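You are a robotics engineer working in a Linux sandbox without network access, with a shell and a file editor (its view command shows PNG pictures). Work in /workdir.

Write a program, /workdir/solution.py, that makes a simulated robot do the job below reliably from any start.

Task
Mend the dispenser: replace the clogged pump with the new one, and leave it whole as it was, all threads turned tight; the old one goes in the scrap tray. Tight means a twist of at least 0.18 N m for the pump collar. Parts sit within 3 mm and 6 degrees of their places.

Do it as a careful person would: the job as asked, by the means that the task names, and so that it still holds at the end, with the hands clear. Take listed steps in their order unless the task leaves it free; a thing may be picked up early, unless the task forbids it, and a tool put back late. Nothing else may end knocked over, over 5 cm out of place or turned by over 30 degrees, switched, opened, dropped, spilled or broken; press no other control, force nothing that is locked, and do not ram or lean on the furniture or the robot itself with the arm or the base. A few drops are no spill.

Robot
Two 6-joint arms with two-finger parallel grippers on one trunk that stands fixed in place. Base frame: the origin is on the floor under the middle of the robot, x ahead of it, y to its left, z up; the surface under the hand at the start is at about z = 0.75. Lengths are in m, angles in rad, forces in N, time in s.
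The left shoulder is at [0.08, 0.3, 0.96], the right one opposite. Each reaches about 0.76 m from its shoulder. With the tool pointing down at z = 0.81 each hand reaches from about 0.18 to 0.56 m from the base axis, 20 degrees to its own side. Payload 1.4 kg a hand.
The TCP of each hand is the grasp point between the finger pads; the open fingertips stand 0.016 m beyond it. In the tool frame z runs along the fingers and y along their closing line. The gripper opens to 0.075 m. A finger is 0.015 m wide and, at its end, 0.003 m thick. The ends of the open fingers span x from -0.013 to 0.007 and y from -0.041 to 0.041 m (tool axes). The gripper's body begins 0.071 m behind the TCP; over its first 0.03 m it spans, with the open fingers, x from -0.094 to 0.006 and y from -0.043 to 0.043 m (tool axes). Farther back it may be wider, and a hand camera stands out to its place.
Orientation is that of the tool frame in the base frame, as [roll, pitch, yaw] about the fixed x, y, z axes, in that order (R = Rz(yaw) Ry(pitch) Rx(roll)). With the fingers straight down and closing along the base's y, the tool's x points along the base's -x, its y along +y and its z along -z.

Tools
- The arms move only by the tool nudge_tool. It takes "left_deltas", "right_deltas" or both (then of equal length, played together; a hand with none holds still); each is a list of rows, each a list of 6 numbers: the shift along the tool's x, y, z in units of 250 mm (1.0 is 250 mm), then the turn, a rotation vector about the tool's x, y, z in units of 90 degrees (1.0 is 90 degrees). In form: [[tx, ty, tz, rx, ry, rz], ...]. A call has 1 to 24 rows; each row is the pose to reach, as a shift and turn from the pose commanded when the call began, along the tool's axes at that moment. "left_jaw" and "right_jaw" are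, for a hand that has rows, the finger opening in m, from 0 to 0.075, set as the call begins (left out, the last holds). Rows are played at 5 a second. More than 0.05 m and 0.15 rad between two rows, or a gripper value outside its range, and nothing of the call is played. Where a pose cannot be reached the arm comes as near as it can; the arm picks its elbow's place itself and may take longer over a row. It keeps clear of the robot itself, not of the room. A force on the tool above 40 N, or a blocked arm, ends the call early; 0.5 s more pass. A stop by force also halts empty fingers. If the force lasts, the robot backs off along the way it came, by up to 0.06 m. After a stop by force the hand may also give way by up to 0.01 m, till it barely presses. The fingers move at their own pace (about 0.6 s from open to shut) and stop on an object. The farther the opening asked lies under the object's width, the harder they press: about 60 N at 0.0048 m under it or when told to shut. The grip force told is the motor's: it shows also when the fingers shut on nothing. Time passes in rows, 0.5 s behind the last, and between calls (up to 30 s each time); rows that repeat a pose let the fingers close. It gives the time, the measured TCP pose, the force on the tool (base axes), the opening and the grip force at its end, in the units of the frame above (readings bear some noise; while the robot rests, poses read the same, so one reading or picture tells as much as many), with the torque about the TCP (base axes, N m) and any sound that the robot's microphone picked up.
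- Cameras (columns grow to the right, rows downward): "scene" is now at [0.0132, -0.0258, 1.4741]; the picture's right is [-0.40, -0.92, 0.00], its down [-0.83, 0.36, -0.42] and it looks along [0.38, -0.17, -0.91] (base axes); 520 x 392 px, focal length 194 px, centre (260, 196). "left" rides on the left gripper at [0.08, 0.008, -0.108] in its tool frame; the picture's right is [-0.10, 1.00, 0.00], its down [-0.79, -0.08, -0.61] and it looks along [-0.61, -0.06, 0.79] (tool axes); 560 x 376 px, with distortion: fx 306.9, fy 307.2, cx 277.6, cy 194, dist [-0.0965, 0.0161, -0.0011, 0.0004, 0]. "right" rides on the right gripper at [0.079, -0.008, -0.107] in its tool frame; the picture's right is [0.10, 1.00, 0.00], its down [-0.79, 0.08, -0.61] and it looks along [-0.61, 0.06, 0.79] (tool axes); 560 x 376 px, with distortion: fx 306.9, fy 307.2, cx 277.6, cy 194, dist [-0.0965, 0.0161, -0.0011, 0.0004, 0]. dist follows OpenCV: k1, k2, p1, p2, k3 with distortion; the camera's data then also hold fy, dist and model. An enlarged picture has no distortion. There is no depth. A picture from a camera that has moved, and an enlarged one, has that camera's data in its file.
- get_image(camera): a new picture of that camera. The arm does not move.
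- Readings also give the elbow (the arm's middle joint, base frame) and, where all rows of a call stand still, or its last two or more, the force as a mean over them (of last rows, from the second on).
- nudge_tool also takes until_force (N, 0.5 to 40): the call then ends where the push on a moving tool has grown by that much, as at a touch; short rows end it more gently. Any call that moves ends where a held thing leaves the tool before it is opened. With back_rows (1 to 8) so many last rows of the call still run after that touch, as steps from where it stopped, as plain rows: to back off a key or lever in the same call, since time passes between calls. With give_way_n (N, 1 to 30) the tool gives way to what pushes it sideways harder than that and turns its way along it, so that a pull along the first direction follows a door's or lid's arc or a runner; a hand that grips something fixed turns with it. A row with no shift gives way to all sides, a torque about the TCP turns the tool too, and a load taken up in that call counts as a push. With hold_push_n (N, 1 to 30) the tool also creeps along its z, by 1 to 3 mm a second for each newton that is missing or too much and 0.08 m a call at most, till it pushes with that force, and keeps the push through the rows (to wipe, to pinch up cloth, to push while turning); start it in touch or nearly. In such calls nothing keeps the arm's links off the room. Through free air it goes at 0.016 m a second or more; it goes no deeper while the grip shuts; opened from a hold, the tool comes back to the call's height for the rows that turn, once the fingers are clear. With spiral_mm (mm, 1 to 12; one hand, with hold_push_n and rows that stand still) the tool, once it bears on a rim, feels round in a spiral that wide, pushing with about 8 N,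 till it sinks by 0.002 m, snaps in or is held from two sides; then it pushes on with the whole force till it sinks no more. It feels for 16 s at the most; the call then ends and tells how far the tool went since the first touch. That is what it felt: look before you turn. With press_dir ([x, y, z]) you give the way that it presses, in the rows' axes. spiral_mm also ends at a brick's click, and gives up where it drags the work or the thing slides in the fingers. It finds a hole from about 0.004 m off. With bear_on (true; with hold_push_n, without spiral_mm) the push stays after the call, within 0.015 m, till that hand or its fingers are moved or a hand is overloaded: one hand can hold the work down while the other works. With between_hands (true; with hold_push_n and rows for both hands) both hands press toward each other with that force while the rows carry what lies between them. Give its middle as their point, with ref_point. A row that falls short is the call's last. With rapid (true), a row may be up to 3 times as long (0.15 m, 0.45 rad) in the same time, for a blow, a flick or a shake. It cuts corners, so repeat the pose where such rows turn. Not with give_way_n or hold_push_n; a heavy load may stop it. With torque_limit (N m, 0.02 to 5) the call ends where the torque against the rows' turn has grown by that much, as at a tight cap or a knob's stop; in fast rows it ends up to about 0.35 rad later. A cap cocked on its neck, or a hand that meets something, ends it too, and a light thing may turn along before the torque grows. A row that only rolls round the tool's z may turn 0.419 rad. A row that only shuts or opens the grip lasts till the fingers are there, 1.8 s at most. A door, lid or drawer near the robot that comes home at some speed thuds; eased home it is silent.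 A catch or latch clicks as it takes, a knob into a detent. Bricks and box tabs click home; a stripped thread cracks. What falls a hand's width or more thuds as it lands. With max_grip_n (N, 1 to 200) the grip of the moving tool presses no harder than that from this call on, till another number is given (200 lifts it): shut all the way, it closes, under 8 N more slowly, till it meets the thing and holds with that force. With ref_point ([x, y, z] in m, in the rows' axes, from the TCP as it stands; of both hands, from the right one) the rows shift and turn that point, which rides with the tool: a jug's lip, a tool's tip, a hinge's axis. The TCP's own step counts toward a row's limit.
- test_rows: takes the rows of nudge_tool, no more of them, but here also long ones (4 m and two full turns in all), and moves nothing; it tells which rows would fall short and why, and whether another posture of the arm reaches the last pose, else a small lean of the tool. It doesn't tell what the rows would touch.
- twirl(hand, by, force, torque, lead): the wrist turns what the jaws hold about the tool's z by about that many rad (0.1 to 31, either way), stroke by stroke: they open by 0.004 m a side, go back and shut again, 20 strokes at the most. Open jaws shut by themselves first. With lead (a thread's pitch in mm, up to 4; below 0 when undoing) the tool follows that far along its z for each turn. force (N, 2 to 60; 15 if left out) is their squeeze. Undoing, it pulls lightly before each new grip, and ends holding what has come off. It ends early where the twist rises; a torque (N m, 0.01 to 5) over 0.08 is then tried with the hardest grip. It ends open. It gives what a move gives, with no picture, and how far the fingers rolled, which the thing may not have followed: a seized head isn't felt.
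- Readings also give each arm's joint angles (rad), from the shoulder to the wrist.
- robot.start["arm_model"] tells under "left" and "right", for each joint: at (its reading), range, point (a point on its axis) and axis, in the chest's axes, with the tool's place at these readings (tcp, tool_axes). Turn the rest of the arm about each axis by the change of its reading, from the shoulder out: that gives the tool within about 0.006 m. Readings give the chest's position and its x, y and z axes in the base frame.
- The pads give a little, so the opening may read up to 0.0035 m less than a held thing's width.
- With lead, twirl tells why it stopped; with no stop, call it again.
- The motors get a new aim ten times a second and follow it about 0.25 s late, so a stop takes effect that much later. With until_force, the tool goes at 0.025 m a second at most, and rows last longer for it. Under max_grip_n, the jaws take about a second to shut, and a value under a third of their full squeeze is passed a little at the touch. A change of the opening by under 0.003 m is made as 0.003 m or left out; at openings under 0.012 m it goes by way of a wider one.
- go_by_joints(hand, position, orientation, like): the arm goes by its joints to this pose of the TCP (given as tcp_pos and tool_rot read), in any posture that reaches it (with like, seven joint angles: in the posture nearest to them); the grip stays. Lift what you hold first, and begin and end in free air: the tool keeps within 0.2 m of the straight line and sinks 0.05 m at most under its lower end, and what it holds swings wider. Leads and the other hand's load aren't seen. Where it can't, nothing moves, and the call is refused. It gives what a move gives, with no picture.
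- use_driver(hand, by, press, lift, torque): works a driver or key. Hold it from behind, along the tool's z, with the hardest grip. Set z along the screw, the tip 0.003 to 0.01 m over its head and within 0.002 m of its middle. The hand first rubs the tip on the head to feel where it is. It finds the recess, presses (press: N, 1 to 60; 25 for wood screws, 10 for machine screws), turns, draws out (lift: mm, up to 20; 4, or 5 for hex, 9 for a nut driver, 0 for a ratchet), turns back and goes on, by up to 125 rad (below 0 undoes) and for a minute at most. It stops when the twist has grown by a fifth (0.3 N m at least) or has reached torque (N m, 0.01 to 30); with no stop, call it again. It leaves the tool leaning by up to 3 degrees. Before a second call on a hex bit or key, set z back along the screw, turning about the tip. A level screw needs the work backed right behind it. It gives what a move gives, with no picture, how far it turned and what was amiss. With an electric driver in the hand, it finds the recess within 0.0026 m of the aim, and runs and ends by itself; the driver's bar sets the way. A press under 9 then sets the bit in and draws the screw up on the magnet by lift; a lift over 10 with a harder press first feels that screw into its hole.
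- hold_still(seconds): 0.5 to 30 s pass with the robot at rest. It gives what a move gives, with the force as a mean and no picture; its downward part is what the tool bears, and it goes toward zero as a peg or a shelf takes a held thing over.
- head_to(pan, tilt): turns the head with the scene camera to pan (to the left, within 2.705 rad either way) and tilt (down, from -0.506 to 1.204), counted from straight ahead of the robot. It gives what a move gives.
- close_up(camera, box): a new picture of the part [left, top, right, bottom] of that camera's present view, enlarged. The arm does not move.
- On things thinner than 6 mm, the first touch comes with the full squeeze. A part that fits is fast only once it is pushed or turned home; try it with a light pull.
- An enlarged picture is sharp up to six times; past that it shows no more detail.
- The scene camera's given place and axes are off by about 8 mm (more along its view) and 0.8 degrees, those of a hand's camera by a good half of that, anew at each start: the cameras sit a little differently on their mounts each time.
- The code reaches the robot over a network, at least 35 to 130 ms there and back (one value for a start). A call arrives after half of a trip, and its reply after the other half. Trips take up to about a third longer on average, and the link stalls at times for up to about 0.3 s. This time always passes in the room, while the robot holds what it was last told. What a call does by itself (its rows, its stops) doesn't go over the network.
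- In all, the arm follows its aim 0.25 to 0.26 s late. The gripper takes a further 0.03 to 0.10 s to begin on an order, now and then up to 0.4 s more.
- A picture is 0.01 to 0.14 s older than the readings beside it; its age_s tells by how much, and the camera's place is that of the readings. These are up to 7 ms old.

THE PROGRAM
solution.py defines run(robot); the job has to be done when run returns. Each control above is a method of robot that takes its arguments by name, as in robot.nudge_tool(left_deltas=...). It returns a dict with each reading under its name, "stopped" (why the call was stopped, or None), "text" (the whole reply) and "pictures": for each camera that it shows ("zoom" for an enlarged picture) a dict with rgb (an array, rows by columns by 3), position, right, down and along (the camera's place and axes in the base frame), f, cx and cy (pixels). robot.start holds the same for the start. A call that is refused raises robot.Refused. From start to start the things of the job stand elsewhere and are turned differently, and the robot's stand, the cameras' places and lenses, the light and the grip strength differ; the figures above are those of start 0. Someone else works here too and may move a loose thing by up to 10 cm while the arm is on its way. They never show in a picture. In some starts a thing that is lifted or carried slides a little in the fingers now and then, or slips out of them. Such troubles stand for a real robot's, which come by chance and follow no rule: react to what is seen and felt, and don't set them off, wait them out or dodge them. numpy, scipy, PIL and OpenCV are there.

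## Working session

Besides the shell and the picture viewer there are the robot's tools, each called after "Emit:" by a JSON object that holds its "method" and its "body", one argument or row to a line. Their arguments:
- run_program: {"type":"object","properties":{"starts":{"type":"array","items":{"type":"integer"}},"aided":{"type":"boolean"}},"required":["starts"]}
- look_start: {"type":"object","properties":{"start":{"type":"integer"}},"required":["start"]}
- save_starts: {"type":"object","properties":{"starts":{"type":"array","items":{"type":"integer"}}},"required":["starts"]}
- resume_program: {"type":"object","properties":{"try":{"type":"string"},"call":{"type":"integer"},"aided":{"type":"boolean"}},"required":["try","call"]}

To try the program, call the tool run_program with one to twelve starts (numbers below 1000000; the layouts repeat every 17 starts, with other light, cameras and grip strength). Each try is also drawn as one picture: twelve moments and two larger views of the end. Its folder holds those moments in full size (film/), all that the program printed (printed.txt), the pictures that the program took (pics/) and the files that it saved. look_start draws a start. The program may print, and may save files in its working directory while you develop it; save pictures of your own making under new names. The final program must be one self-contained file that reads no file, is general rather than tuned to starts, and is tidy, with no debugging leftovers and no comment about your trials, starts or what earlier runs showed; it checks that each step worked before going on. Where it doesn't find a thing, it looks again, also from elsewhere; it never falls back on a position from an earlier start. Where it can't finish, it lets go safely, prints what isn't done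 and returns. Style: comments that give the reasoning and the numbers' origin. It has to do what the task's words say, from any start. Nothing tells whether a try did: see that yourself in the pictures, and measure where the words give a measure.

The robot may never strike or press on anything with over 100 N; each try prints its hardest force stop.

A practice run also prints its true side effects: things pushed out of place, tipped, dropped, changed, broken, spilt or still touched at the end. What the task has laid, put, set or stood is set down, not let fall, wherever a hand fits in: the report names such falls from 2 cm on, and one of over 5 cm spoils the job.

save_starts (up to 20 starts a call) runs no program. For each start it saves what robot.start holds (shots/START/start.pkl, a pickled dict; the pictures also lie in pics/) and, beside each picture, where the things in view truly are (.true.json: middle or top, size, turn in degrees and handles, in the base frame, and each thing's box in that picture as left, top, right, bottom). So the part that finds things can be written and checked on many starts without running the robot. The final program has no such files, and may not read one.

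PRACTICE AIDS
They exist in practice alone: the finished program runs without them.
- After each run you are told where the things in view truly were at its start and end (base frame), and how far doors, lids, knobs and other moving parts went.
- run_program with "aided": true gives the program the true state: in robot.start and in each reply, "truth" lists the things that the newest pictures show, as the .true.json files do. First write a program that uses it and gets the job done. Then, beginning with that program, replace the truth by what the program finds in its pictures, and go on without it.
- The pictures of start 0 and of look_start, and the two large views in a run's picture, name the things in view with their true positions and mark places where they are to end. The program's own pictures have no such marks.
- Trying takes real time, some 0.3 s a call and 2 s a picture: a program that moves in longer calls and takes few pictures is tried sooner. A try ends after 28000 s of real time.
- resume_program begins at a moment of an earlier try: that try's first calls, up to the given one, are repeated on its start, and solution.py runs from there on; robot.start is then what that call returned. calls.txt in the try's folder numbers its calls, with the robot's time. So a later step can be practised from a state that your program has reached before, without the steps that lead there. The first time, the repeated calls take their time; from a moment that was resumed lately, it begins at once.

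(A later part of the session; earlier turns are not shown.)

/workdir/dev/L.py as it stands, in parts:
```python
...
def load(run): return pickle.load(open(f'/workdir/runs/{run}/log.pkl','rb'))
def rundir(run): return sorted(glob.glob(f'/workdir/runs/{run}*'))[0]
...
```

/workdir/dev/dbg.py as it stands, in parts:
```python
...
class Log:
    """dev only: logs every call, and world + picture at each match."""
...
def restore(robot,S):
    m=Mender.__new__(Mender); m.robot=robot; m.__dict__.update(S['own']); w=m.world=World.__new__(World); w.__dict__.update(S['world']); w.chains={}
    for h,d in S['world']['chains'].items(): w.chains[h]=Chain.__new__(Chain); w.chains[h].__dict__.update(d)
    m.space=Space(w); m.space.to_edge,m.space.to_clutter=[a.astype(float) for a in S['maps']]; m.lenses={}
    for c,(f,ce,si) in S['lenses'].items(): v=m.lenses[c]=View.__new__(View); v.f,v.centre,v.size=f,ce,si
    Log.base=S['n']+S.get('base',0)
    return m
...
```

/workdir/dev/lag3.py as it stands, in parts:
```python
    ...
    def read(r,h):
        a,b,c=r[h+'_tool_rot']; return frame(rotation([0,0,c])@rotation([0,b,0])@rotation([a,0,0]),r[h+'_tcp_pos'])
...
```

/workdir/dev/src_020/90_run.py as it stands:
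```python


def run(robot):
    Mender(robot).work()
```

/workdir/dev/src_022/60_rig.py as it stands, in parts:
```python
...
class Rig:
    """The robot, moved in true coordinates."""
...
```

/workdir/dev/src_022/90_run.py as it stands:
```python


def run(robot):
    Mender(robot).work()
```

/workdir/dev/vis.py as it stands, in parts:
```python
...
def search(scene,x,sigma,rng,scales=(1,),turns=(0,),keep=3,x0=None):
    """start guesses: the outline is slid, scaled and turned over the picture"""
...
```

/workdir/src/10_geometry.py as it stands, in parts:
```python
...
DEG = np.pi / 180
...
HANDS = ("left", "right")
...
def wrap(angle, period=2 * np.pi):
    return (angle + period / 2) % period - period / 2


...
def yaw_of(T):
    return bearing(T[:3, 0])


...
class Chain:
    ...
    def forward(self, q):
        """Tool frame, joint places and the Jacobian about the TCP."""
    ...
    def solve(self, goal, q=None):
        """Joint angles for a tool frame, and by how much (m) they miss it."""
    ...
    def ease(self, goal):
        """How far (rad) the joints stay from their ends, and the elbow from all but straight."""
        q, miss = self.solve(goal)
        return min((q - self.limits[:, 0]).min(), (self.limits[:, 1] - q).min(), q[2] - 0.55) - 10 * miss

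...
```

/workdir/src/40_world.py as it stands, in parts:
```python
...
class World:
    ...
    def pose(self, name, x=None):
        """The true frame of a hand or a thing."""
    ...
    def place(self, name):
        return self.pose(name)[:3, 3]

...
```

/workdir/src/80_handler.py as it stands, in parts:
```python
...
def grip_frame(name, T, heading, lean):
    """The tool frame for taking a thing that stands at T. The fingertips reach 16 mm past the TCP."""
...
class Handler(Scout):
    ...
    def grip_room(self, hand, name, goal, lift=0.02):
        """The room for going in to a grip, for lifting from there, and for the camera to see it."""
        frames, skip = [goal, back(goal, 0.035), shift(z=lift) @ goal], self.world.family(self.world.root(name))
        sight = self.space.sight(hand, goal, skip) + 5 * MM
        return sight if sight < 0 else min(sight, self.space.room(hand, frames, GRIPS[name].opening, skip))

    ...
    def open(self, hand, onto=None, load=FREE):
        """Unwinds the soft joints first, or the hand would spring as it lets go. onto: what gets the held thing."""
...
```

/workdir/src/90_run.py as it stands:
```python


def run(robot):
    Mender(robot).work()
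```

```bash
cd /workdir/dev && cat >> L.py <<'E'
class NoRobot:
    class Refused(Exception): pass
def state(run,n=None,step=None):
    d=rundir(run)
    if step: n=int(__import__('re').search(r'>> %s\s*@(\d+)'%step,open(d+'/log.txt').read())[1])
    Log.say=lambda *a:0
    return restore(NoRobot,pickle.loads(pickle.load(open(d+'/states.pkl','rb'))[n]))
E
cat > p1.py <<'E'
from L import *
m=state('023_start11',step='take_off cover'); w=m.world; T=w.pose('bottle'); print(T[:3,3],w.place('spares'))
for hand in HANDS:
  for k in range(4):
    for off in (0,-8,8):
      out=[]
      for lean in (78,68,58,48,40):
        g=grip_frame('bottle',T,yaw_of(T)+k*np.pi/2+off*DEG,lean*DEG); ch=w.chains[hand]; q,_=ch.solve(g); J=ch.forward(q)[2]
        out.append((lean,round(m.grip_room(hand,'bottle',g)*1e3),round(ch.ease(g),2),round(4.5e3*J[2]@(J[2]/Rig.STIFFNESS))))
      if max(o[2] for o in out)>-.1: print(hand,round(wrap(yaw_of(T)+k*np.pi/2)/DEG)+off,[tuple(map(float,o)) for o in out])
print(w.chains['left'].limits)
E
python3 p1.py; grep -h -A45 '>> line_up head' ../runs/022_start37/log.txt | grep nudge | tail -9 | cut -c1-170; grep -h heard ../runs/022_start37/log.txt | cut -c1-170
```

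```text
[0.54 0.24 0.75] [0.51 0.4  0.75]
left 40 [(78.0, 25.0, 0.46, 25.0), (68.0, 25.0, 0.56, 26.0), (58.0, 25.0, 0.7, 24.0), (48.0, 25.0, 0.85, 22.0), (40.0, 25.0, 0.97, 20.0)]
left 32 [(78.0, 25.0, 0.51, 28.0), (68.0, 25.0, 0.7, 28.0), (58.0, 25.0, 0.81, 26.0), (48.0, 25.0, 0.93, 23.0), (40.0, 25.0, 1.04, 21.0)]
left 48 [(78.0, 22.0, 0.32, 24.0), (68.0, 25.0, 0.46, 24.0), (58.0, 25.0, 0.61, 23.0), (48.0, 25.0, 0.78, 21.0), (40.0, 25.0, 0.91, 20.0)]
left -50 [(78.0, -7.0, 0.51, 26.0), (68.0, 7.0, 0.61, 26.0), (58.0, 20.0, 0.73, 25.0), (48.0, 22.0, 0.87, 23.0), (40.0, 23.0, 0.99, 21.0)]
left -58 [(78.0, -7.0, 0.37, 24.0), (68.0, 7.0, 0.49, 25.0), (58.0, 7.0, 0.64, 23.0), (48.0, 9.0, 0.8, 22.0), (40.0, 11.0, 0.93, 20.0)]
left -42 [(78.0, 6.0, 0.46, 29.0), (68.0, 7.0, 0.75, 29.0), (58.0, 24.0, 0.85, 27.0), (48.0, 25.0, 0.97, 24.0), (40.0, 25.0, 1.07, 21.0)]
right 40 [(78.0, 25.0, 0.49, 63.0), (68.0, 25.0, 0.37, 59.0), (58.0, -7.0, 0.06, 54.0), (48.0, -45.0, -0.3, 46.0), (40.0, -115.0, -0.88, 40.0)]
right 32 [(78.0, 25.0, 0.43, 62.0), (68.0, 25.0, 0.29, 58.0), (58.0, -33.0, -0.11, 52.0), (48.0, -51.0, -0.34, 45.0), (40.0, -112.0, -0.86, 40.0)]
right 48 [(78.0, 25.0, 0.52, 64.0), (68.0, 25.0, 0.39, 60.0), (58.0, -1.0, 0.1, 54.0), (48.0, -84.0, -0.62, 46.0), (40.0, -116.0, -0.89, 40.0)]
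[[-2.58  3.02]
 [-1.54  2.06]
 [ 0.03  3.05]
 [-1.54  1.54]
 [ 0.03  3.11]
 [-2.06  2.06]]
 #548 t685 nudge l 2x[0.7, 0.1, 4.0, 0.3, 0.1, 0.1]  p [354.1, 145.0, 911.7] F [1.1, 0.7, 4.1] Mz 0.01 w 21.2 g 21 
 #549 t686 nudge l 2x[0.3, 0.2, 4.0, 0.1, -0.0, 0.0]  p [354.2, 145.0, 911.5] F [2.8, 0.6, 4.7] Mz -0.01 w 21.2 g 21 
 #550 t687 nudge l 2x[0.3, 0.3, 4.0, -0.3, 0.2, 0.0]  p [354.2, 145.3, 911.1] F [-1.0, 0.6, 4.4] Mz 0.06 w 21.2 g 21 
 #552 t689 nudge l 1x[-7.3, 9.9, 13.4, -4.1, -1.9, -0.2]  p [354.3, 145.7, 909.9] F [-0.2, 0.6, 11.7] Mz -0.06 w 21.2 g 22 
 #553 t690 nudge l 3x[2.3, -7.9, -20.7, 3.8, 0.3, 0.0]  p [354.0, 145.4, 911.1] F [-1.2, 0.8, 2.7] Mz 0.01 w 21.2 g 21 
 #554 t691 nudge l 1x[0.0, 0.0, 0.0, 0.0, 0.0, 0.0] {'left_jaw': 0.04} p [353.8, 145.9, 910.6] F [-0.9, -0.4, 0.0] Mz 0.0 w 40.2 g 0 
 #555 t693 nudge l 7x[2.0, -1.7, -45.0, 0.9, 0.3, -0.0]  p [353.8, 145.5, 947.9] F [0.8, 0.8, -0.4] Mz 0.04 w 40.2 g 0 
 #557 t698 nudge l 20x[-4.6, 9.5, -20.2, 13.3, -5.9, 126.5] {'left_jaw': 0.04} p [356.2, 157.5, 969.9] F [0.7, -1.1, -0.2] Mz 0.01 w 40.2 g 0 
 #560 t702 nudge l 10x[-5.8, -7.6, 1.2, -12.4, 0.1, -58.4] {'left_jaw': 0.04} p [343.8, 152.5, 970.6] F [-0.1, -0.6, -0.8] Mz 0.0 w 40.2 g 0 
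 #72 t93 nudge l 2x[-4.8, -3.2, -9.8, 0.7, -1.3, -0.0]  p [359.1, 147.6, 922.1] F [0.0, 0.4, -0.8] Mz -0.01 w 52.6 g 28 heard: pop
 #610 t748 nudge l 1x[7.2, -0.1, 7.7, 0.1, 1.9, -0.1]  p [354.1, 146.6, 913.2] F [-2.6, 2.2, 19.1] Mz -0.11 w 51.5 g 26 heard: snap
```

```bash
cd /workdir; ls; ls src dev; wc -l src/*; cat build.sh
```

```text
build.sh
dev
m.png
m2.png
mont.py
pics
runs
shots
solution.py
src
start0
dev:
006_start1.pkl
006_start6.pkl
L.py
R.pkl
X.pkl
_resume.py
a1.py
a2.py
a3.py
a4.py
a5.py
a6.py
b1.py
base.py
c1.py
c2.py
cand.py
d0.py
d1.py
d2.py
d3.py
d4.py
d5.py
d6.py
d7.py
dbg.py
e1.py
e10.py
e11.py
e2.py
e3.py
e4.py
e5.py
e6.py
e7.py
e9.py
ed.py
ex.py
fq.py
g1.py
g1x.py
g2.py
h1.py
jump.py
k1.py
k2.py
k3.py
k4.py
kin.py
lag.py
lag2.py
lag3.py
lg.sh
lib.py
map1.py
models.py
n1.py
n2.py
o6.txt
ov.py
p1.py
raw.py
reach.py
reg.py
regd.py
resume.py
s1.py
s2.py
s3.py
sf.py
show.py
show2.py
slide.py
src_020
src_022
src_old
sum.sh
vis.py
wrap.py
x1.py
x2.py
y1.py
z1.py
z2.py
z3.py
z4.py

src:
10_geometry.py
20_shapes.py
30_vision.py
40_world.py
50_space.py
60_rig.py
70_scout.py
80_handler.py
85_mender.py
90_run.py
  170 src/10_geometry.py
  138 src/20_shapes.py
  293 src/30_vision.py
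  254 src/40_world.py
  121 src/50_space.py
  105 src/60_rig.py
   93 src/70_scout.py
  189 src/80_handler.py
  455 src/85_mender.py
    4 src/90_run.py
 1822 total
#!/bin/bash
# build.sh            -> final solution.py
# build.sh dev [exp]  -> with logging hooks (and an experiment instead of 90_run.py)
cd /workdir
if [ "$1" = dev ]; then
  cat src/[0-8]*.py dev/dbg.py ${2:-src/90_run.py} dev/wrap.py > solution.py
else cat src/[0-9]*.py > solution.py; fi
python3 -m py_compile solution.py && rm -rf __pycache__ && wc -l solution.py
```

```bash
cd /workdir; cat src/10_* src/20_* src/30_*
```

```text
from collections import namedtuple
from contextlib import contextmanager, suppress

import cv2
import numpy as np
from scipy.spatial import ConvexHull
from scipy.spatial.transform import Rotation

MM = 0.001
DEG = np.pi / 180
UP = np.array([0.0, 0.0, 1.0])
TABLE_Z = 0.75
HANDS = ("left", "right")


class Trouble(Exception):
    """A step did not work and could not be made to."""


# ---------------------------------------------------------------- geometry

def rotation(vector):
    return cv2.Rodrigues(np.asarray(vector, float))[0]


def rotation_vector(R):
    return Rotation.from_matrix(R).as_rotvec()


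def frame(R=np.eye(3), p=(0, 0, 0)):
    T = np.eye(4)
    T[:3, :3], T[:3, 3] = R, p
    return T


def shift(x=0.0, y=0.0, z=0.0):
    return frame(p=(x, y, z))


def spin(angle):
    return frame(rotation(angle * UP))


def twist(x):
    """The frame shifted by x[:3] and turned by the rotation vector x[3:]."""
    return frame(rotation(x[3:6]), x[:3])


def untwist(T):
    return np.r_[T[:3, 3], rotation_vector(T[:3, :3])]


def inv(T):
    return frame(T[:3, :3].T, -T[:3, :3].T @ T[:3, 3])


def apply(T, points):
    return np.asarray(points) @ T[:3, :3].T + T[:3, 3]


def norm(v):
    return np.linalg.norm(v, axis=-1)


def wrap(angle, period=2 * np.pi):
    return (angle + period / 2) % period - period / 2


def square_up(M):
    """The rotation nearest to axes that were told with few digits."""
    u, _, vt = np.linalg.svd(M)
    return u @ vt


def toward(angle):
    return np.array([np.cos(angle), np.sin(angle), 0.0])


def bearing(v):
    return np.arctan2(v[1], v[0])


def yaw_of(T):
    return bearing(T[:3, 0])


def tilt_of(T):
    return np.arccos(np.clip(T[2, 2], -1, 1))


def standing(xy, yaw=0.0, z=TABLE_Z):
    return frame(rotation(yaw * UP), (xy[0], xy[1], z))


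def tool(position, heading, lean=0.0, roll=0.0):
    """Fingers down, their tips then swung by `lean` toward `heading`, and by `roll` sideways.

    They close across the heading, and the camera is behind them."""
    return frame(rotation(heading * UP) @ rotation([roll, 0, 0]) @ rotation([0, np.pi - lean, 0]), position)


def angles_of(T):
    """The heading, lean and roll of a tool frame."""
    heading, roll, pitch = Rotation.from_matrix(T[:3, :3] * [-1, 1, -1]).as_euler("ZXY")
    return heading, -pitch, roll


def back(T, distance):
    """A tool frame drawn back along its fingers."""
    return T @ shift(z=-distance)


class Chain:
    """One arm's six joints, from the model in robot.start."""

    JOINTS = [0, 1, 3, 4, 5, 6]  # the third of the seven that are told is fixed

    def __init__(self, model, chest):
        pick = lambda key: np.array(model[key], float)[self.JOINTS]
        self.zero, self.limits = pick("at"), pick("range")
        self.points = pick("point") + chest
        self.axes = pick("axis") / norm(pick("axis"))[:, None]
        self.tcp = frame(square_up(np.array(model["tool_axes"]).T), np.array(model["tcp"]) + chest)
        self.base = self.points[0]

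    def forward(self, q):
        """Tool frame, joint places and the Jacobian about the TCP."""
        T, points, axes = np.eye(4), [], []
        for point, axis, turn in zip(self.points, self.axes, q - self.zero):
            points.append(apply(T, point))
            axes.append(T[:3, :3] @ axis)
            R = rotation(axis * turn)
            T = T @ frame(R, point - R @ point)
        T, points, axes = T @ self.tcp, np.array(points), np.array(axes)
        return T, points, np.vstack([np.cross(axes, T[:3, 3] - points).T, axes.T])

    def solve(self, goal, q=None):
        """Joint angles for a tool frame, and by how much (m) they miss it."""
        if q is None:  # begin with the shoulder facing the wrist and the wrist at the goal's lean
            swing = bearing(apply(goal, [-0.05, 0, -0.2]) - self.base)
            heading, lean, _ = angles_of(goal)
            turn = wrap(heading - swing)
            q = self.zero + [-swing, 0, 0, -lean * np.cos(turn), 0, turn * np.cos(lean)]
        lever = np.repeat([1, 0.2], 3)  # turns count at about the hand's length
        for _ in range(40):
            T, _, J = self.forward(q)
            miss = lever * np.r_[goal[:3, 3] - T[:3, 3], rotation_vector(goal[:3, :3] @ T[:3, :3].T)]
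            J = lever[:, None] * J
            step = np.linalg.solve(J.T @ J + 1e-4 * np.eye(6), J.T @ miss)
            last, q = q, np.clip(q + step * min(1, 0.4 / (np.abs(step).max() + 1e-9)), *self.limits.T)
            if np.abs(q - last).max() < 5e-4:
                break
        return q, norm(miss)

    def ease(self, goal):
        """How far (rad) the joints stay from their ends, and the elbow from all but straight."""
        q, miss = self.solve(goal)
        return min((q - self.limits[:, 0]).min(), (self.limits[:, 1] - q).min(), q[2] - 0.55) - 10 * miss

    def ahead(self, position):
        """The heading that points away from the shoulder: there the wrist's roll is at its middle."""
        return bearing(np.asarray(position)[:2] - self.base[:2])

    def line(self, a, b, pace):
        """Tool frames from a to b, at most `pace` metres apart, turning the way the wrist can."""
        ends = np.array([np.r_[T[:3, 3], angles_of(T)] for T in (a, b)])
        ends[:, 3] = [self.ahead(end) + wrap(end[3] - self.ahead(end)) for end in ends]
        way = ends[1] - ends[0]
        n = int(max(norm(way[:3]) / pace, np.abs(way[3:]).sum() / min(0.14, 8 * pace))) + 1  # rows turn 0.15 at most
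        return [tool(step[:3], *step[3:]) for step in np.linspace(*ends, n + 1)[1:]]


# ------------------------------------------------------------------ shapes
# Every thing is a few convex solids. Sizes are in mm, measured in enlarged
# pictures; z runs up from each thing's own foot.

class Solid:
    """The convex hull of some rings of points.

    colour: what its inside looks like (see likeness); creases: rings that show
    as an edge also within the outline; clear: it hides nothing; weight: how
    far its edges are trusted."""

    def __init__(self, rings, colour=None, creases=(), clear=False, weight=1.0):
        self.points = np.concatenate(rings)
        self.colour, self.clear, self.weight = colour, clear, weight
        ends = np.cumsum([0] + [len(r) for r in rings])
        self.loops = [np.arange(ends[k], ends[k + 1]) for k in creases]
        faces = ConvexHull(self.points).equations
        self.faces = faces[np.unique(faces.round(4), axis=0, return_index=True)[1]]
        self.middle = self.points.mean(0)
        self.radius = norm(self.points - self.middle).max()
        # Points on and just under its skin, a centimetre apart, stand for it as an obstacle.
        low, high = self.points.min(0), self.points.max(0)
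        grid = lattice(*[np.linspace(a, b, int((b - a) / 0.01) + 2) for a, b in zip(low, high)]).reshape(-1, 3)
        self.skin = np.vstack([self.points, grid[np.abs(self.outside(grid) + 3 * MM) < 4 * MM]])

    def outside(self, points):
        """About how far points lie outside of it."""
        return (points @ self.faces[:, :3].T + self.faces[:, 3]).max(1)

    def gap(self, T, points):
        """How near the points come to it when it lies at T, up to 5 cm."""
        near = points[norm(points - apply(T, self.middle)) < self.radius + 0.05]
        return self.outside(apply(inv(T), near)).min(initial=0.05)

    def hides(self, eye, points, margin):
        """Which points it hides from the eye, when shrunk by the margin."""
        rays = points - eye
        near = norm(np.cross(rays, self.middle - eye)) < (self.radius + abs(margin)) * norm(rays)
        slope = rays[near] @ self.faces[:, :3].T
        with np.errstate(divide="ignore", invalid="ignore"):
            t = -(self.faces[:, :3] @ eye + self.faces[:, 3] + margin) / slope
        enter = np.where(slope < 0, t, 0).max(1, initial=0)
        near[near] = enter < np.where(slope > 0, t, 1).min(1, initial=1)
        return near


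def lattice(*axes):
    return np.stack(np.meshgrid(*axes, indexing="ij"), -1)


def ring(z, half_x, half_y, radius, n=8):
    """A level rectangle with rounded corners, or a circle."""
    if radius >= half_x:
        angle = (np.arange(4 * n) + 0.5) * np.pi / 2 / n
    else:
        angle = (np.linspace(0, np.pi / 2, n) + np.arange(4)[:, None] * np.pi / 2).ravel()
    x = np.repeat([1, -1, -1, 1], n) * (half_x - radius) + radius * np.cos(angle)
    y = np.repeat([1, 1, -1, -1], n) * (half_y - radius) + radius * np.sin(angle)
    return np.c_[x, y, np.full(4 * n, z)] * MM


def lathe(*profile, x=0, **looks):
    """A round solid from (z, radius) pairs."""
    return Solid([ring(z, r, r, r, 10) + [x * MM, 0, 0] for z, r in profile], **looks)


def slab(*profile, **looks):
    """A solid from (z, half x, half y, corner radius) sections."""
    return Solid([ring(*section) for section in profile], **looks)


def box(xs, ys, zs, **looks):
    corners = [(xs[0], ys[0]), (xs[1], ys[0]), (xs[1], ys[1]), (xs[0], ys[1])]
    return Solid([np.array([(x, y, z) for x, y in corners]) * MM for z in zs], **looks)


def finger(side):
    """A finger as it shows, in the tool frame at zero opening: (z, inner y, outer y, back x)."""
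    sections = ((16, 0, 3.05, -4.8), (-9.9, 0.58, 7.6, -27.5), (-48, 1.73, 23.5, -54), (-63, 2, 25, -80))
    rings = [np.array([(6, y0, z), (6, y1, z), (x, min(y1, y0 + 3), z), (x, y0, z)]) * [MM, side * MM, MM]
             for z, y0, y1, x in sections]
    return [Solid(rings[k:k + 2], "black") for k in range(3)]


def finger_bulk(side):
    """A finger as it bumps into things: its hollow back counts as filled. (z, outer y, back x)."""
    return Solid([np.array([(6, 0, z), (6, y, z), (x, y, z), (x, 0, z)]) * [MM, side * MM, MM]
                  for z, y, x in ((16, 3, -5), (-50, 25, -90), (-63, 25, -90))])


FINGERS = {side: finger(side) for side in (-1, 1)}
FINGER_BULK = {side: finger_bulk(side) for side in (-1, 1)}
# The rack that the fingers ride on, the body with the wrist, and the camera.
PALM = [box((-94, 6), (-43, 43), (-85, -63)), lathe((-85, 30), (-140, 30), x=-44),
        box((67, 93), (-13, 13), (-121, -90))]
# The wrist's two motors, about the axis that the hand rolls on.
WRIST = [box((-82, 30), (-35, 35), (-200, -130)), box((-45, 35), (-60, 60), (-265, -200))]
ROLL_AXIS = shift(x=-0.044)
# Dip tube, body, flange, boss and stem.
PUMP = [lathe((0, 2.4), (62, 2.4)), lathe((62, 3.5), (70, 8.5), (100, 8.5)),
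        lathe((100, 13.5), (103.2, 13.5), creases=[1]), lathe((103.2, 7), (113.4, 7), (115, 5.9)),
        lathe((115, 4.3), (134.4, 4.3), (136, 3.2))]
NOZZLE = Solid([ring(z, 3.6 - bevel, 5.85 - bevel, 1, 3) - [0, 13.85 * MM, 0]
                for z, bevel in ((13.9, 1), (14.9, 0), (19.2, 0), (20.2, 1))], creases=[2])
SHAPES = {
    # Body, the ring that takes the cover, the neck and its mouth.
    "bottle": [slab((0, 27, 27, 8), (2, 29, 29, 10), (92.5, 29, 29, 10), (95, 27.7, 27.7, 13), colour="teal"),
               lathe((95, 23.8), (101.6, 23.8), (102.5, 22.8), weight=0.5),
               lathe((102, 14), (121, 14), weight=0.5), lathe((120.9, 10), (121.1, 10), weight=0.5)],
    "cover": [lathe((0, 27), (78, 27), clear=True, creases=[1], weight=0.6)],
    "head": [lathe((-0.4, 11.1), (20.4, 11.1), (22, 9.7), creases=[2]), NOZZLE],
    "collar": [lathe((0, 19), (19.5, 19), (21, 18.2), creases=[2], weight=0.6),
               lathe((20.9, 8), (21.1, 8), weight=0.6, clear=True)],
    "old pump": PUMP,
    "new pump": PUMP,
    "spares": [slab((0, 51.4, 51.4, 8), (16, 55, 55, 9), colour="green"),
               box((-21.8, 21.8), (-21.8, 21.8), (3, 86), creases=[1], weight=0.4)],  # the block with the new pump
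    "scrap": [slab((0, 91.7, 56.7, 8), (17, 95, 60, 10), (18, 94.5, 59.5, 10), colour="red")],
}
# Height (m) of each part's foot over the bottle's foot in the whole dispenser, and of the spare over its tray's.
SEAT = {"old pump": 0.021, "new pump": 0.021, "collar": 0.107, "head": 0.143, "cover": 0.095}
SPARE_SEAT = 0.008
SCRAP_FLOOR = 0.004


def hand_bulk(T, opening):
    """(solid, frame) pairs of a hand."""
    return [(FINGER_BULK[side], T @ shift(y=side * opening / 2)) for side in (-1, 1)] + [(s, T) for s in PALM]


def skin(bulk):
    return np.vstack([np.zeros((0, 3))] + [apply(T, solid.skin) for solid, T in bulk])


def height(name):
    return max(solid.points[:, 2].max() for solid in SHAPES[name])

# ------------------------------------------------------------------ vision
# Things are found by laying their outlines on the edges in a picture.

def soft(x):
    return 1 / (1 + np.exp(-np.clip(x, -30, 30)))


def likeness(colour, rgb):
    """0 to 1. Ratios of channels are used as they hold in light and in shadow."""
    r, g, b = np.moveaxis(rgb + 4.0, -1, 0)
    rg, gb = np.log(r / g), np.log(g / b)
    if colour == "teal":  # in its own shadow it is lit by the table, and takes on some of that colour
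        dark = soft((45 - r) / 6)
        return (soft((0.24 + 0.07 * dark - np.abs(gb - rg - 0.48 - 0.07 * dark)) / 0.04)
                * soft((0.62 + 0.3 * dark - gb) / 0.06) * soft((0.24 - rg) / 0.04))
    if colour == "green":
        return soft((-rg - 0.15) / 0.06) * soft((gb - 0.4) / 0.06)
    if colour == "red":
        return soft((rg - 0.55) / 0.08) * soft((0.55 - gb) / 0.08)
    if colour == "wood":
        return soft((rg - 0.1) / 0.04) * soft((0.8 - rg) / 0.05) * soft((gb - 0.65) / 0.08)
    return soft((85 - r) / 10) * soft((0.6 - gb) / 0.1)  # black


class View:
    """A picture without distortion, and the camera frame that was told with it."""

    def __init__(self, picture):
        rgb = np.ascontiguousarray(picture["rgb"])
        self.f = picture["f"]
        self.centre = np.array([picture["cx"], picture["cy"]]) - 0.5  # told from the pixel's corner
        self.size = np.array(rgb.shape[1::-1])
        if "dist" in picture:
            matrix = lambda fy: np.array([[self.f, 0, self.centre[0]], [0, fy, self.centre[1]], [0, 0, 1]])
            maps = cv2.initUndistortRectifyMap(matrix(picture["fy"]), np.array(picture["dist"], float), None,
                                               matrix(self.f), rgb.shape[1::-1], cv2.CV_32FC1)
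            rgb = cv2.remap(rgb, *maps, cv2.INTER_CUBIC, borderMode=cv2.BORDER_REPLICATE)
        self.rgb = rgb
        self.smooth = cv2.GaussianBlur(rgb.astype(np.float32), (0, 0), 0.7)
        self.told = frame(square_up(np.c_[picture["right"], picture["down"], picture["along"]]), picture["position"])
        self.half = cv2.GaussianBlur(cv2.resize(rgb, None, fx=0.5, fy=0.5, interpolation=cv2.INTER_AREA)
                                     .astype(np.float32), (0, 0), 0.6)
        self.slopes = [cv2.Sobel(self.half, -1, *d) / 8 / (self.half.mean(2, keepdims=True) + 25)
                       for d in ((1, 0), (0, 1))]
        self.maps = {}

    def pixels(self, points):
        return self.centre + self.f * points[..., :2] / np.maximum(points[..., 2:], 1e-3)

    def holds(self, pixels, margin=2):
        return ((pixels >= margin) & (pixels < self.size - 1 - margin)).all(-1)

    def colours(self, pixels):
        pixels = pixels.astype(np.float32)
        return cv2.remap(self.smooth, pixels[..., 0], pixels[..., 1], cv2.INTER_LINEAR,
                         borderMode=cv2.BORDER_REPLICATE)

    def edge_map(self, colour, way):
        """At half size: how well an edge with its outward normal at way * 22.5 degrees suits each pixel."""
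        way = way if colour else way % 8
        if (colour, way) not in self.maps:
            (gx, gy), (c, s, _) = self.slopes, toward(way * np.pi / 8)
            edge = np.maximum(norm(c * gx + s * gy) - 1.2 * norm(c * gy - s * gx), 0)
            edge = edge / (edge + 0.05)
            if colour:
                if colour not in self.maps:
                    self.maps[colour] = likeness(colour, self.half).astype(np.float32)
                beside = lambda k: cv2.warpAffine(self.maps[colour], np.float32([[1, 0, -k * c], [0, 1, -k * s]]),
                                                  edge.shape[::-1], borderMode=cv2.BORDER_REPLICATE)
                edge = 1.5 * edge * (0.15 + 0.85 * beside(-1.5)) * (1 - 0.7 * beside(1.5))
            edge = cv2.GaussianBlur(cv2.dilate(edge.astype(np.float32), np.ones((2, 2), np.uint8)), (0, 0), 0.7)
            self.maps[colour, way] = edge - 0.6 * cv2.blur(edge, (13, 13))  # clutter counts for less
        return self.maps[colour, way]


def outline(view, solid, T, gap):
    """Points of a solid's outline and creases, `gap` pixels apart: (points, normals, is crease)."""
    corners = apply(T, solid.points)
    found = [(np.zeros((0, 3)), np.zeros((0, 2)), np.zeros(0, bool))]
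    if corners[:, 2].min() > 0.01:
        pixels = view.pixels(corners)
        hull = cv2.convexHull(pixels.astype(np.float32), returnPoints=False)[:, 0]
        for loop in [hull] + solid.loops:
            i, j = loop, np.roll(loop, -1)
            side = pixels[j] - pixels[i]
            length = norm(side) * (loop is hull or ~(np.isin(i, hull) & np.isin(j, hull)))
            run = np.r_[0, np.cumsum(length)]
            at = np.arange(gap / 2, run[-1], max(gap, run[-1] / 400))
            k = np.searchsorted(run, at, side="right") - 1
            t = (at - run[k]) / length[k]
            t = (t * corners[i[k], 2] / (t * corners[i[k], 2] + (1 - t) * corners[j[k], 2]))[:, None]
            normals = side[k, ::-1] * [1, -1] / length[k, None]
            normals *= np.sign((normals * (pixels[i[k]] - pixels[loop].mean(0))).sum(1))[:, None]
            found.append((solid.points[i[k]] * (1 - t) + solid.points[j[k]] * t, normals,
                          np.full(len(k), loop is not hull)))
    return [np.concatenate(column) for column in zip(*found)]


class Marks:
    """The outline points that can be seen of all things, with the frames (camera axes) as given.

    bodies: {name: solids}; screens: (solid, frame) pairs that only hide."""

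    def __init__(self, view, bodies, frames, screens, gap=5, border=2):
        self.view, rows = view, []
        for name, solids in bodies.items():
            for solid in solids:
                points, normals, crease = outline(view, solid, frames[name], gap)
                seen = view.holds(view.pixels(apply(frames[name], points)), border)
                rows += [(name, solid, *row) for row in zip(points[seen], normals[seen], crease[seen])]
        column = lambda k, *shape: np.array([row[k] for row in rows]).reshape(len(rows), *shape)
        self.owner, self.solid, self.crease = column(0), column(1), column(4).astype(bool)
        self.points, self.normals = column(2, 3), column(3, 2)
        placed, seen = self.placed(frames), np.ones(len(rows), bool)
        hiders = [(solid, frames[name]) for name in bodies for solid in bodies[name] if not solid.clear]
        # An outline must not hide itself, and the hands' shapes are known only to 2 mm.
        for k, (solid, T) in enumerate(hiders + screens):
            margin = -2 * MM if k >= len(hiders) else 0.3 * MM
            seen[seen] = ~solid.hides(inv(T)[:3, 3], apply(inv(T), placed[seen]), margin)
        for key in ("owner", "solid", "crease", "points", "normals"):
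            setattr(self, key, getattr(self, key)[seen])
        self.weight = np.array([solid.weight for solid in self.solid])
        self.colour = np.array([None if c else s.colour for s, c in zip(self.solid, self.crease)], object)

    def placed(self, frames):
        placed = np.zeros_like(self.points)
        for name in np.unique(self.owner):
            placed[self.owner == name] = apply(frames[name], self.points[self.owner == name])
        return placed

    def pixels(self, frames):
        return self.view.pixels(self.placed(frames))

    def edges(self, frames, reach):
        """The likeliest edge along each normal: its pixel, and its strength from 0 to 1."""
        start, normals = self.pixels(frames), self.normals[:, None]
        steps = np.arange(-reach - 4.0, reach + 5)
        line = start[:, None] + steps[:, None] * normals
        rgb = np.mean([self.view.colours(line + k * normals[..., ::-1] * [-1, 1]) for k in (-1.5, 0, 1.5)], 0)
        slope = norm(rgb[:, 4:-2] - rgb[:, 2:-4])
        score = slope / (slope + 0.1 * (rgb[:, 3:-3].mean(2) + 25))
        for colour in set(self.colour) - {None}:
            like = likeness(colour, rgb[self.colour == colour])
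            suits = (0.05 + 0.95 * like[:, :-6]) * (1 - 0.6 * like[:, 6:])
            # Colour tells which edge is meant. Close by it counts for less, as a glossy rim turns grey.
            score[self.colour == colour] *= np.maximum(suits, 0.5 if reach <= 3 else 0)
        peak = np.pad((slope[:, 1:-1] >= slope[:, :-2]) & (slope[:, 1:-1] > slope[:, 2:]), ((0, 0), (1, 1)))
        score, steps = score * peak * self.view.holds(line[:, 3:-3]), steps[3:-3]
        k = np.clip((score * np.exp(-0.5 * (steps / reach) ** 2)).argmax(1), 1, len(steps) - 2)
        before, at, after = (slope[np.arange(len(k)), k + d] for d in (-1, 0, 1))
        offset = steps[k] + np.clip(0.5 * (before - after) / np.minimum(before - 2 * at + after, -1e-6), -1, 1)
        return start + offset[:, None] * self.normals, score[np.arange(len(k)), k]


def slopes(function, x):
    """A function's value and its Jacobian."""
    value = function(x)
    return value, np.stack([(function(x + 1e-4 * e) - value) / 1e-4 for e in np.eye(len(x))], -1)


class Fit:
    """Lays bodies on a picture's edges.

    scene(z) gives the bodies' frames and the screens, in camera axes; z is
    scaled so that what was known before the picture is 0 +- 1."""

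    def __init__(self, view, bodies, scene, z, reaches=(6, 4, 3, 2)):
        self.view, self.z, self.covariance, self.score = view, z, np.eye(len(z)), -np.inf
        self.found, self.share, self.count = 0.0, dict.fromkeys(bodies, 0.0), dict.fromkeys(bodies, 0)
        for reach in reaches:
            frames, screens = scene(z)
            marks = Marks(view, bodies, frames, screens)
            if len(marks.points) < 8:
                return
            edges, strength = marks.edges(frames, reach)
            miss, J = slopes(lambda z: ((marks.pixels(scene(z)[0]) - edges) * marks.normals).sum(1), z)
            step = np.zeros(len(z))
            # Ever tighter robust weights let stray edges drop out. Neighbouring
            # points err together, so each counts as good to about two pixels.
            for width in np.maximum(reach / np.array([1, 2, 3, 3, 3]), 0.7):
                weight = strength ** 2 * marks.weight / (1 + ((miss + J @ step) / width) ** 2) ** 2 / (1 + width) ** 2
                information = J.T @ (J * weight[:, None]) + np.eye(len(z))
                step = -np.linalg.solve(information, J.T @ (weight * miss) + z)
            z = z + step
        good = (np.abs(miss + J @ step) < 1.3) & (strength > 0.25)
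        self.z, self.covariance, self.marks, self.good = z, np.linalg.inv(information), marks, good
        self.score = (good * strength - 0.2) @ marks.weight - 0.5 * z @ z  # chance gives about 0.2 a point
        self.found = np.average(good, weights=marks.weight)  # the share of the outlines that lies on edges
        for name in np.unique(marks.owner):
            mine = marks.owner == name
            self.share[name], self.count[name] = np.average(good[mine], weights=marks.weight[mine]), mine.sum()


def guesses(view, bodies, scene, z, keep=3):
    """Starts for a Fit: the outlines slid, scaled and turned as far as z's doubt allows."""
    frames, screens = scene(z)
    marks = Marks(view, bodies, frames, screens, gap=6, border=-30)
    if len(marks.points) < 8:
        return []
    start, J = slopes(lambda z: marks.pixels(scene(z)[0]), z)
    middle = start.mean(0)
    arms = start - middle
    reach = int(np.clip(1.6 * norm(J.mean(0)).max(), 2, 90))  # 3.2 sigma, in half-size pixels
    size = np.sqrt((arms ** 2).sum(1).mean())
    ranges = []
    for field in (arms, arms[:, ::-1] * [-1, 1]):  # growing, turning; steps move the outline by 3 pixels
        sigma = norm(np.einsum("ni,nik->k", field, J)) / (arms ** 2).sum()
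        n = min(int(2.5 * sigma * size / 3 + 0.5), 3)
        ranges.append(np.arange(-n, n + 1) * max(3 / size, 2.5 * sigma / 3.5))
    pad, padded, maps = 3 * reach + 40, {}, []
    for colour, normal in zip(marks.colour, marks.normals):
        key = colour, int(round(bearing(normal) / (np.pi / 8))) % 16
        if key not in padded:
            padded[key] = np.pad(view.edge_map(*key), pad)
        maps.append(padded[key])
    peaks = []
    for grow in ranges[0]:
        for turn in ranges[1]:
            moved = start + grow * arms + turn * arms[:, ::-1] * [-1, 1]
            votes = np.zeros((2 * reach + 1, 2 * reach + 1), np.float32)
            for edge, weight, (i, j) in zip(maps, marks.weight, np.round(moved / 2 + 0.25).astype(int) + pad):
                patch = edge[max(j - reach, 0):j + reach + 1, max(i - reach, 0):i + reach + 1]
                if patch.shape == votes.shape:
                    votes += weight * patch
            for _ in range(2):
                j, i = np.unravel_index(votes.argmax(), votes.shape)
                peaks.append((votes[j, i], moved + 2 * np.array([i - reach, j - reach])))
                votes[max(j - 3, 0):j + 4, max(i - 3, 0):i + 4] = -np.inf
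    goals, starts = [], []
    for _, goal in sorted(peaks, key=lambda peak: -peak[0]):
        if len(goals) < keep and all(norm(goal - other).mean() > 6 for other in goals):
            goals.append(goal)
            guess, weight = z, 2 / len(goal)
            for _ in range(2):
                miss, J = slopes(lambda z: (marks.pixels(scene(z)[0]) - goal).ravel(), guess)
                guess = guess - np.linalg.solve(weight * J.T @ J + np.eye(len(z)), weight * J.T @ miss + guess)
            starts.append(guess)
    return starts


def best_fit(view, bodies, scene, n):
    zero = np.zeros(n)
    fits = [Fit(view, bodies, scene, z) for z in [zero] + guesses(view, bodies, scene, zero)]
    return max(fits, key=lambda fit: fit.score)


def nozzle_turn(view, T):
    """How far a head at T (camera axes) is to be turned to have its nozzle where the picture has it, or None.

    From some sides the nozzle is black on black, but its top always has the very shade of the head's top."""
    colours = lambda points: view.colours(view.pixels(apply(T, points * MM)))
    own = np.median(colours(lattice([-5, 0, 5], [-5, 0, 5], [22])[:, :, 0]), (0, 1))
    turns = np.arange(-180, 180, 2) * DEG

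    def alike(xs, ys):
        points = lattice(xs, ys, [20]).reshape(-1, 3)
        ratios = np.log((colours(np.array([apply(spin(turn), points) for turn in turns])) + 8) / (own + 8))
        shade = ratios.mean(2)
        return np.exp(-(shade / 0.25) ** 2 - (norm(ratios - shade[..., None]) / 0.1) ** 2).mean(1)

    across, along = np.arange(-2, 3), np.arange(-18, -12)
    votes = alike(across, along) * (1 - (2 * alike([-4.5, 4.5], along) + alike(across, [-22])) / 3)
    top, off = votes.max(), wrap(turns - turns[votes.argmax()])
    if top < max(0.35, 2 * votes[np.abs(off) > 30 * DEG].max()):
        return None
    return turns[votes.argmax()] + np.average(off, weights=np.maximum(votes - top / 2, 0))


def likely_places(view, eye, name):
    """Where on the table a thing of one colour may stand: that colour within its outline, bare wood round it.

    The wood tells the dispenser from its drawings on the leaflet."""
    solid = SHAPES[name][0]
    corners = solid.points[4::8]
    inside = solid.middle + np.vstack([k * (corners - solid.middle) for k in (0.4, 0.8)])
    foot = corners[:4] + np.sign(corners[:4]) * [0.015, 0.015, 0]
    around = np.vstack([foot + t * (np.roll(foot, 1, 0) - foot) for t in (0, 0.25, 0.5, 0.75)])
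    places = lattice(np.arange(0.2, 0.72, 0.007), np.arange(-0.65, 0.65, 0.007), [TABLE_Z]).reshape(-1, 3)
    looks = {colour: likeness(colour, view.smooth).astype(np.float32) for colour in (solid.colour, "wood")}

    def share(colour, points):
        pixels = view.pixels(apply(inv(eye), places[:, None] + points)).astype(np.float32)
        return cv2.remap(looks[colour], pixels[..., 0], pixels[..., 1], cv2.INTER_LINEAR).mean(1)

    yaws = np.arange(0, 180, 15) * DEG
    scores = np.array([share(solid.colour, apply(spin(yaw), inside)) * share("wood", apply(spin(yaw), around))
                       for yaw in yaws])
    for _ in range(3):
        k, best = np.unravel_index(scores.argmax(), scores.shape)
        if scores[k, best] > 0.1:
            yield standing(places[best], yaws[k])
        scores[:, norm(places - places[best]) < 0.05] = 0
```

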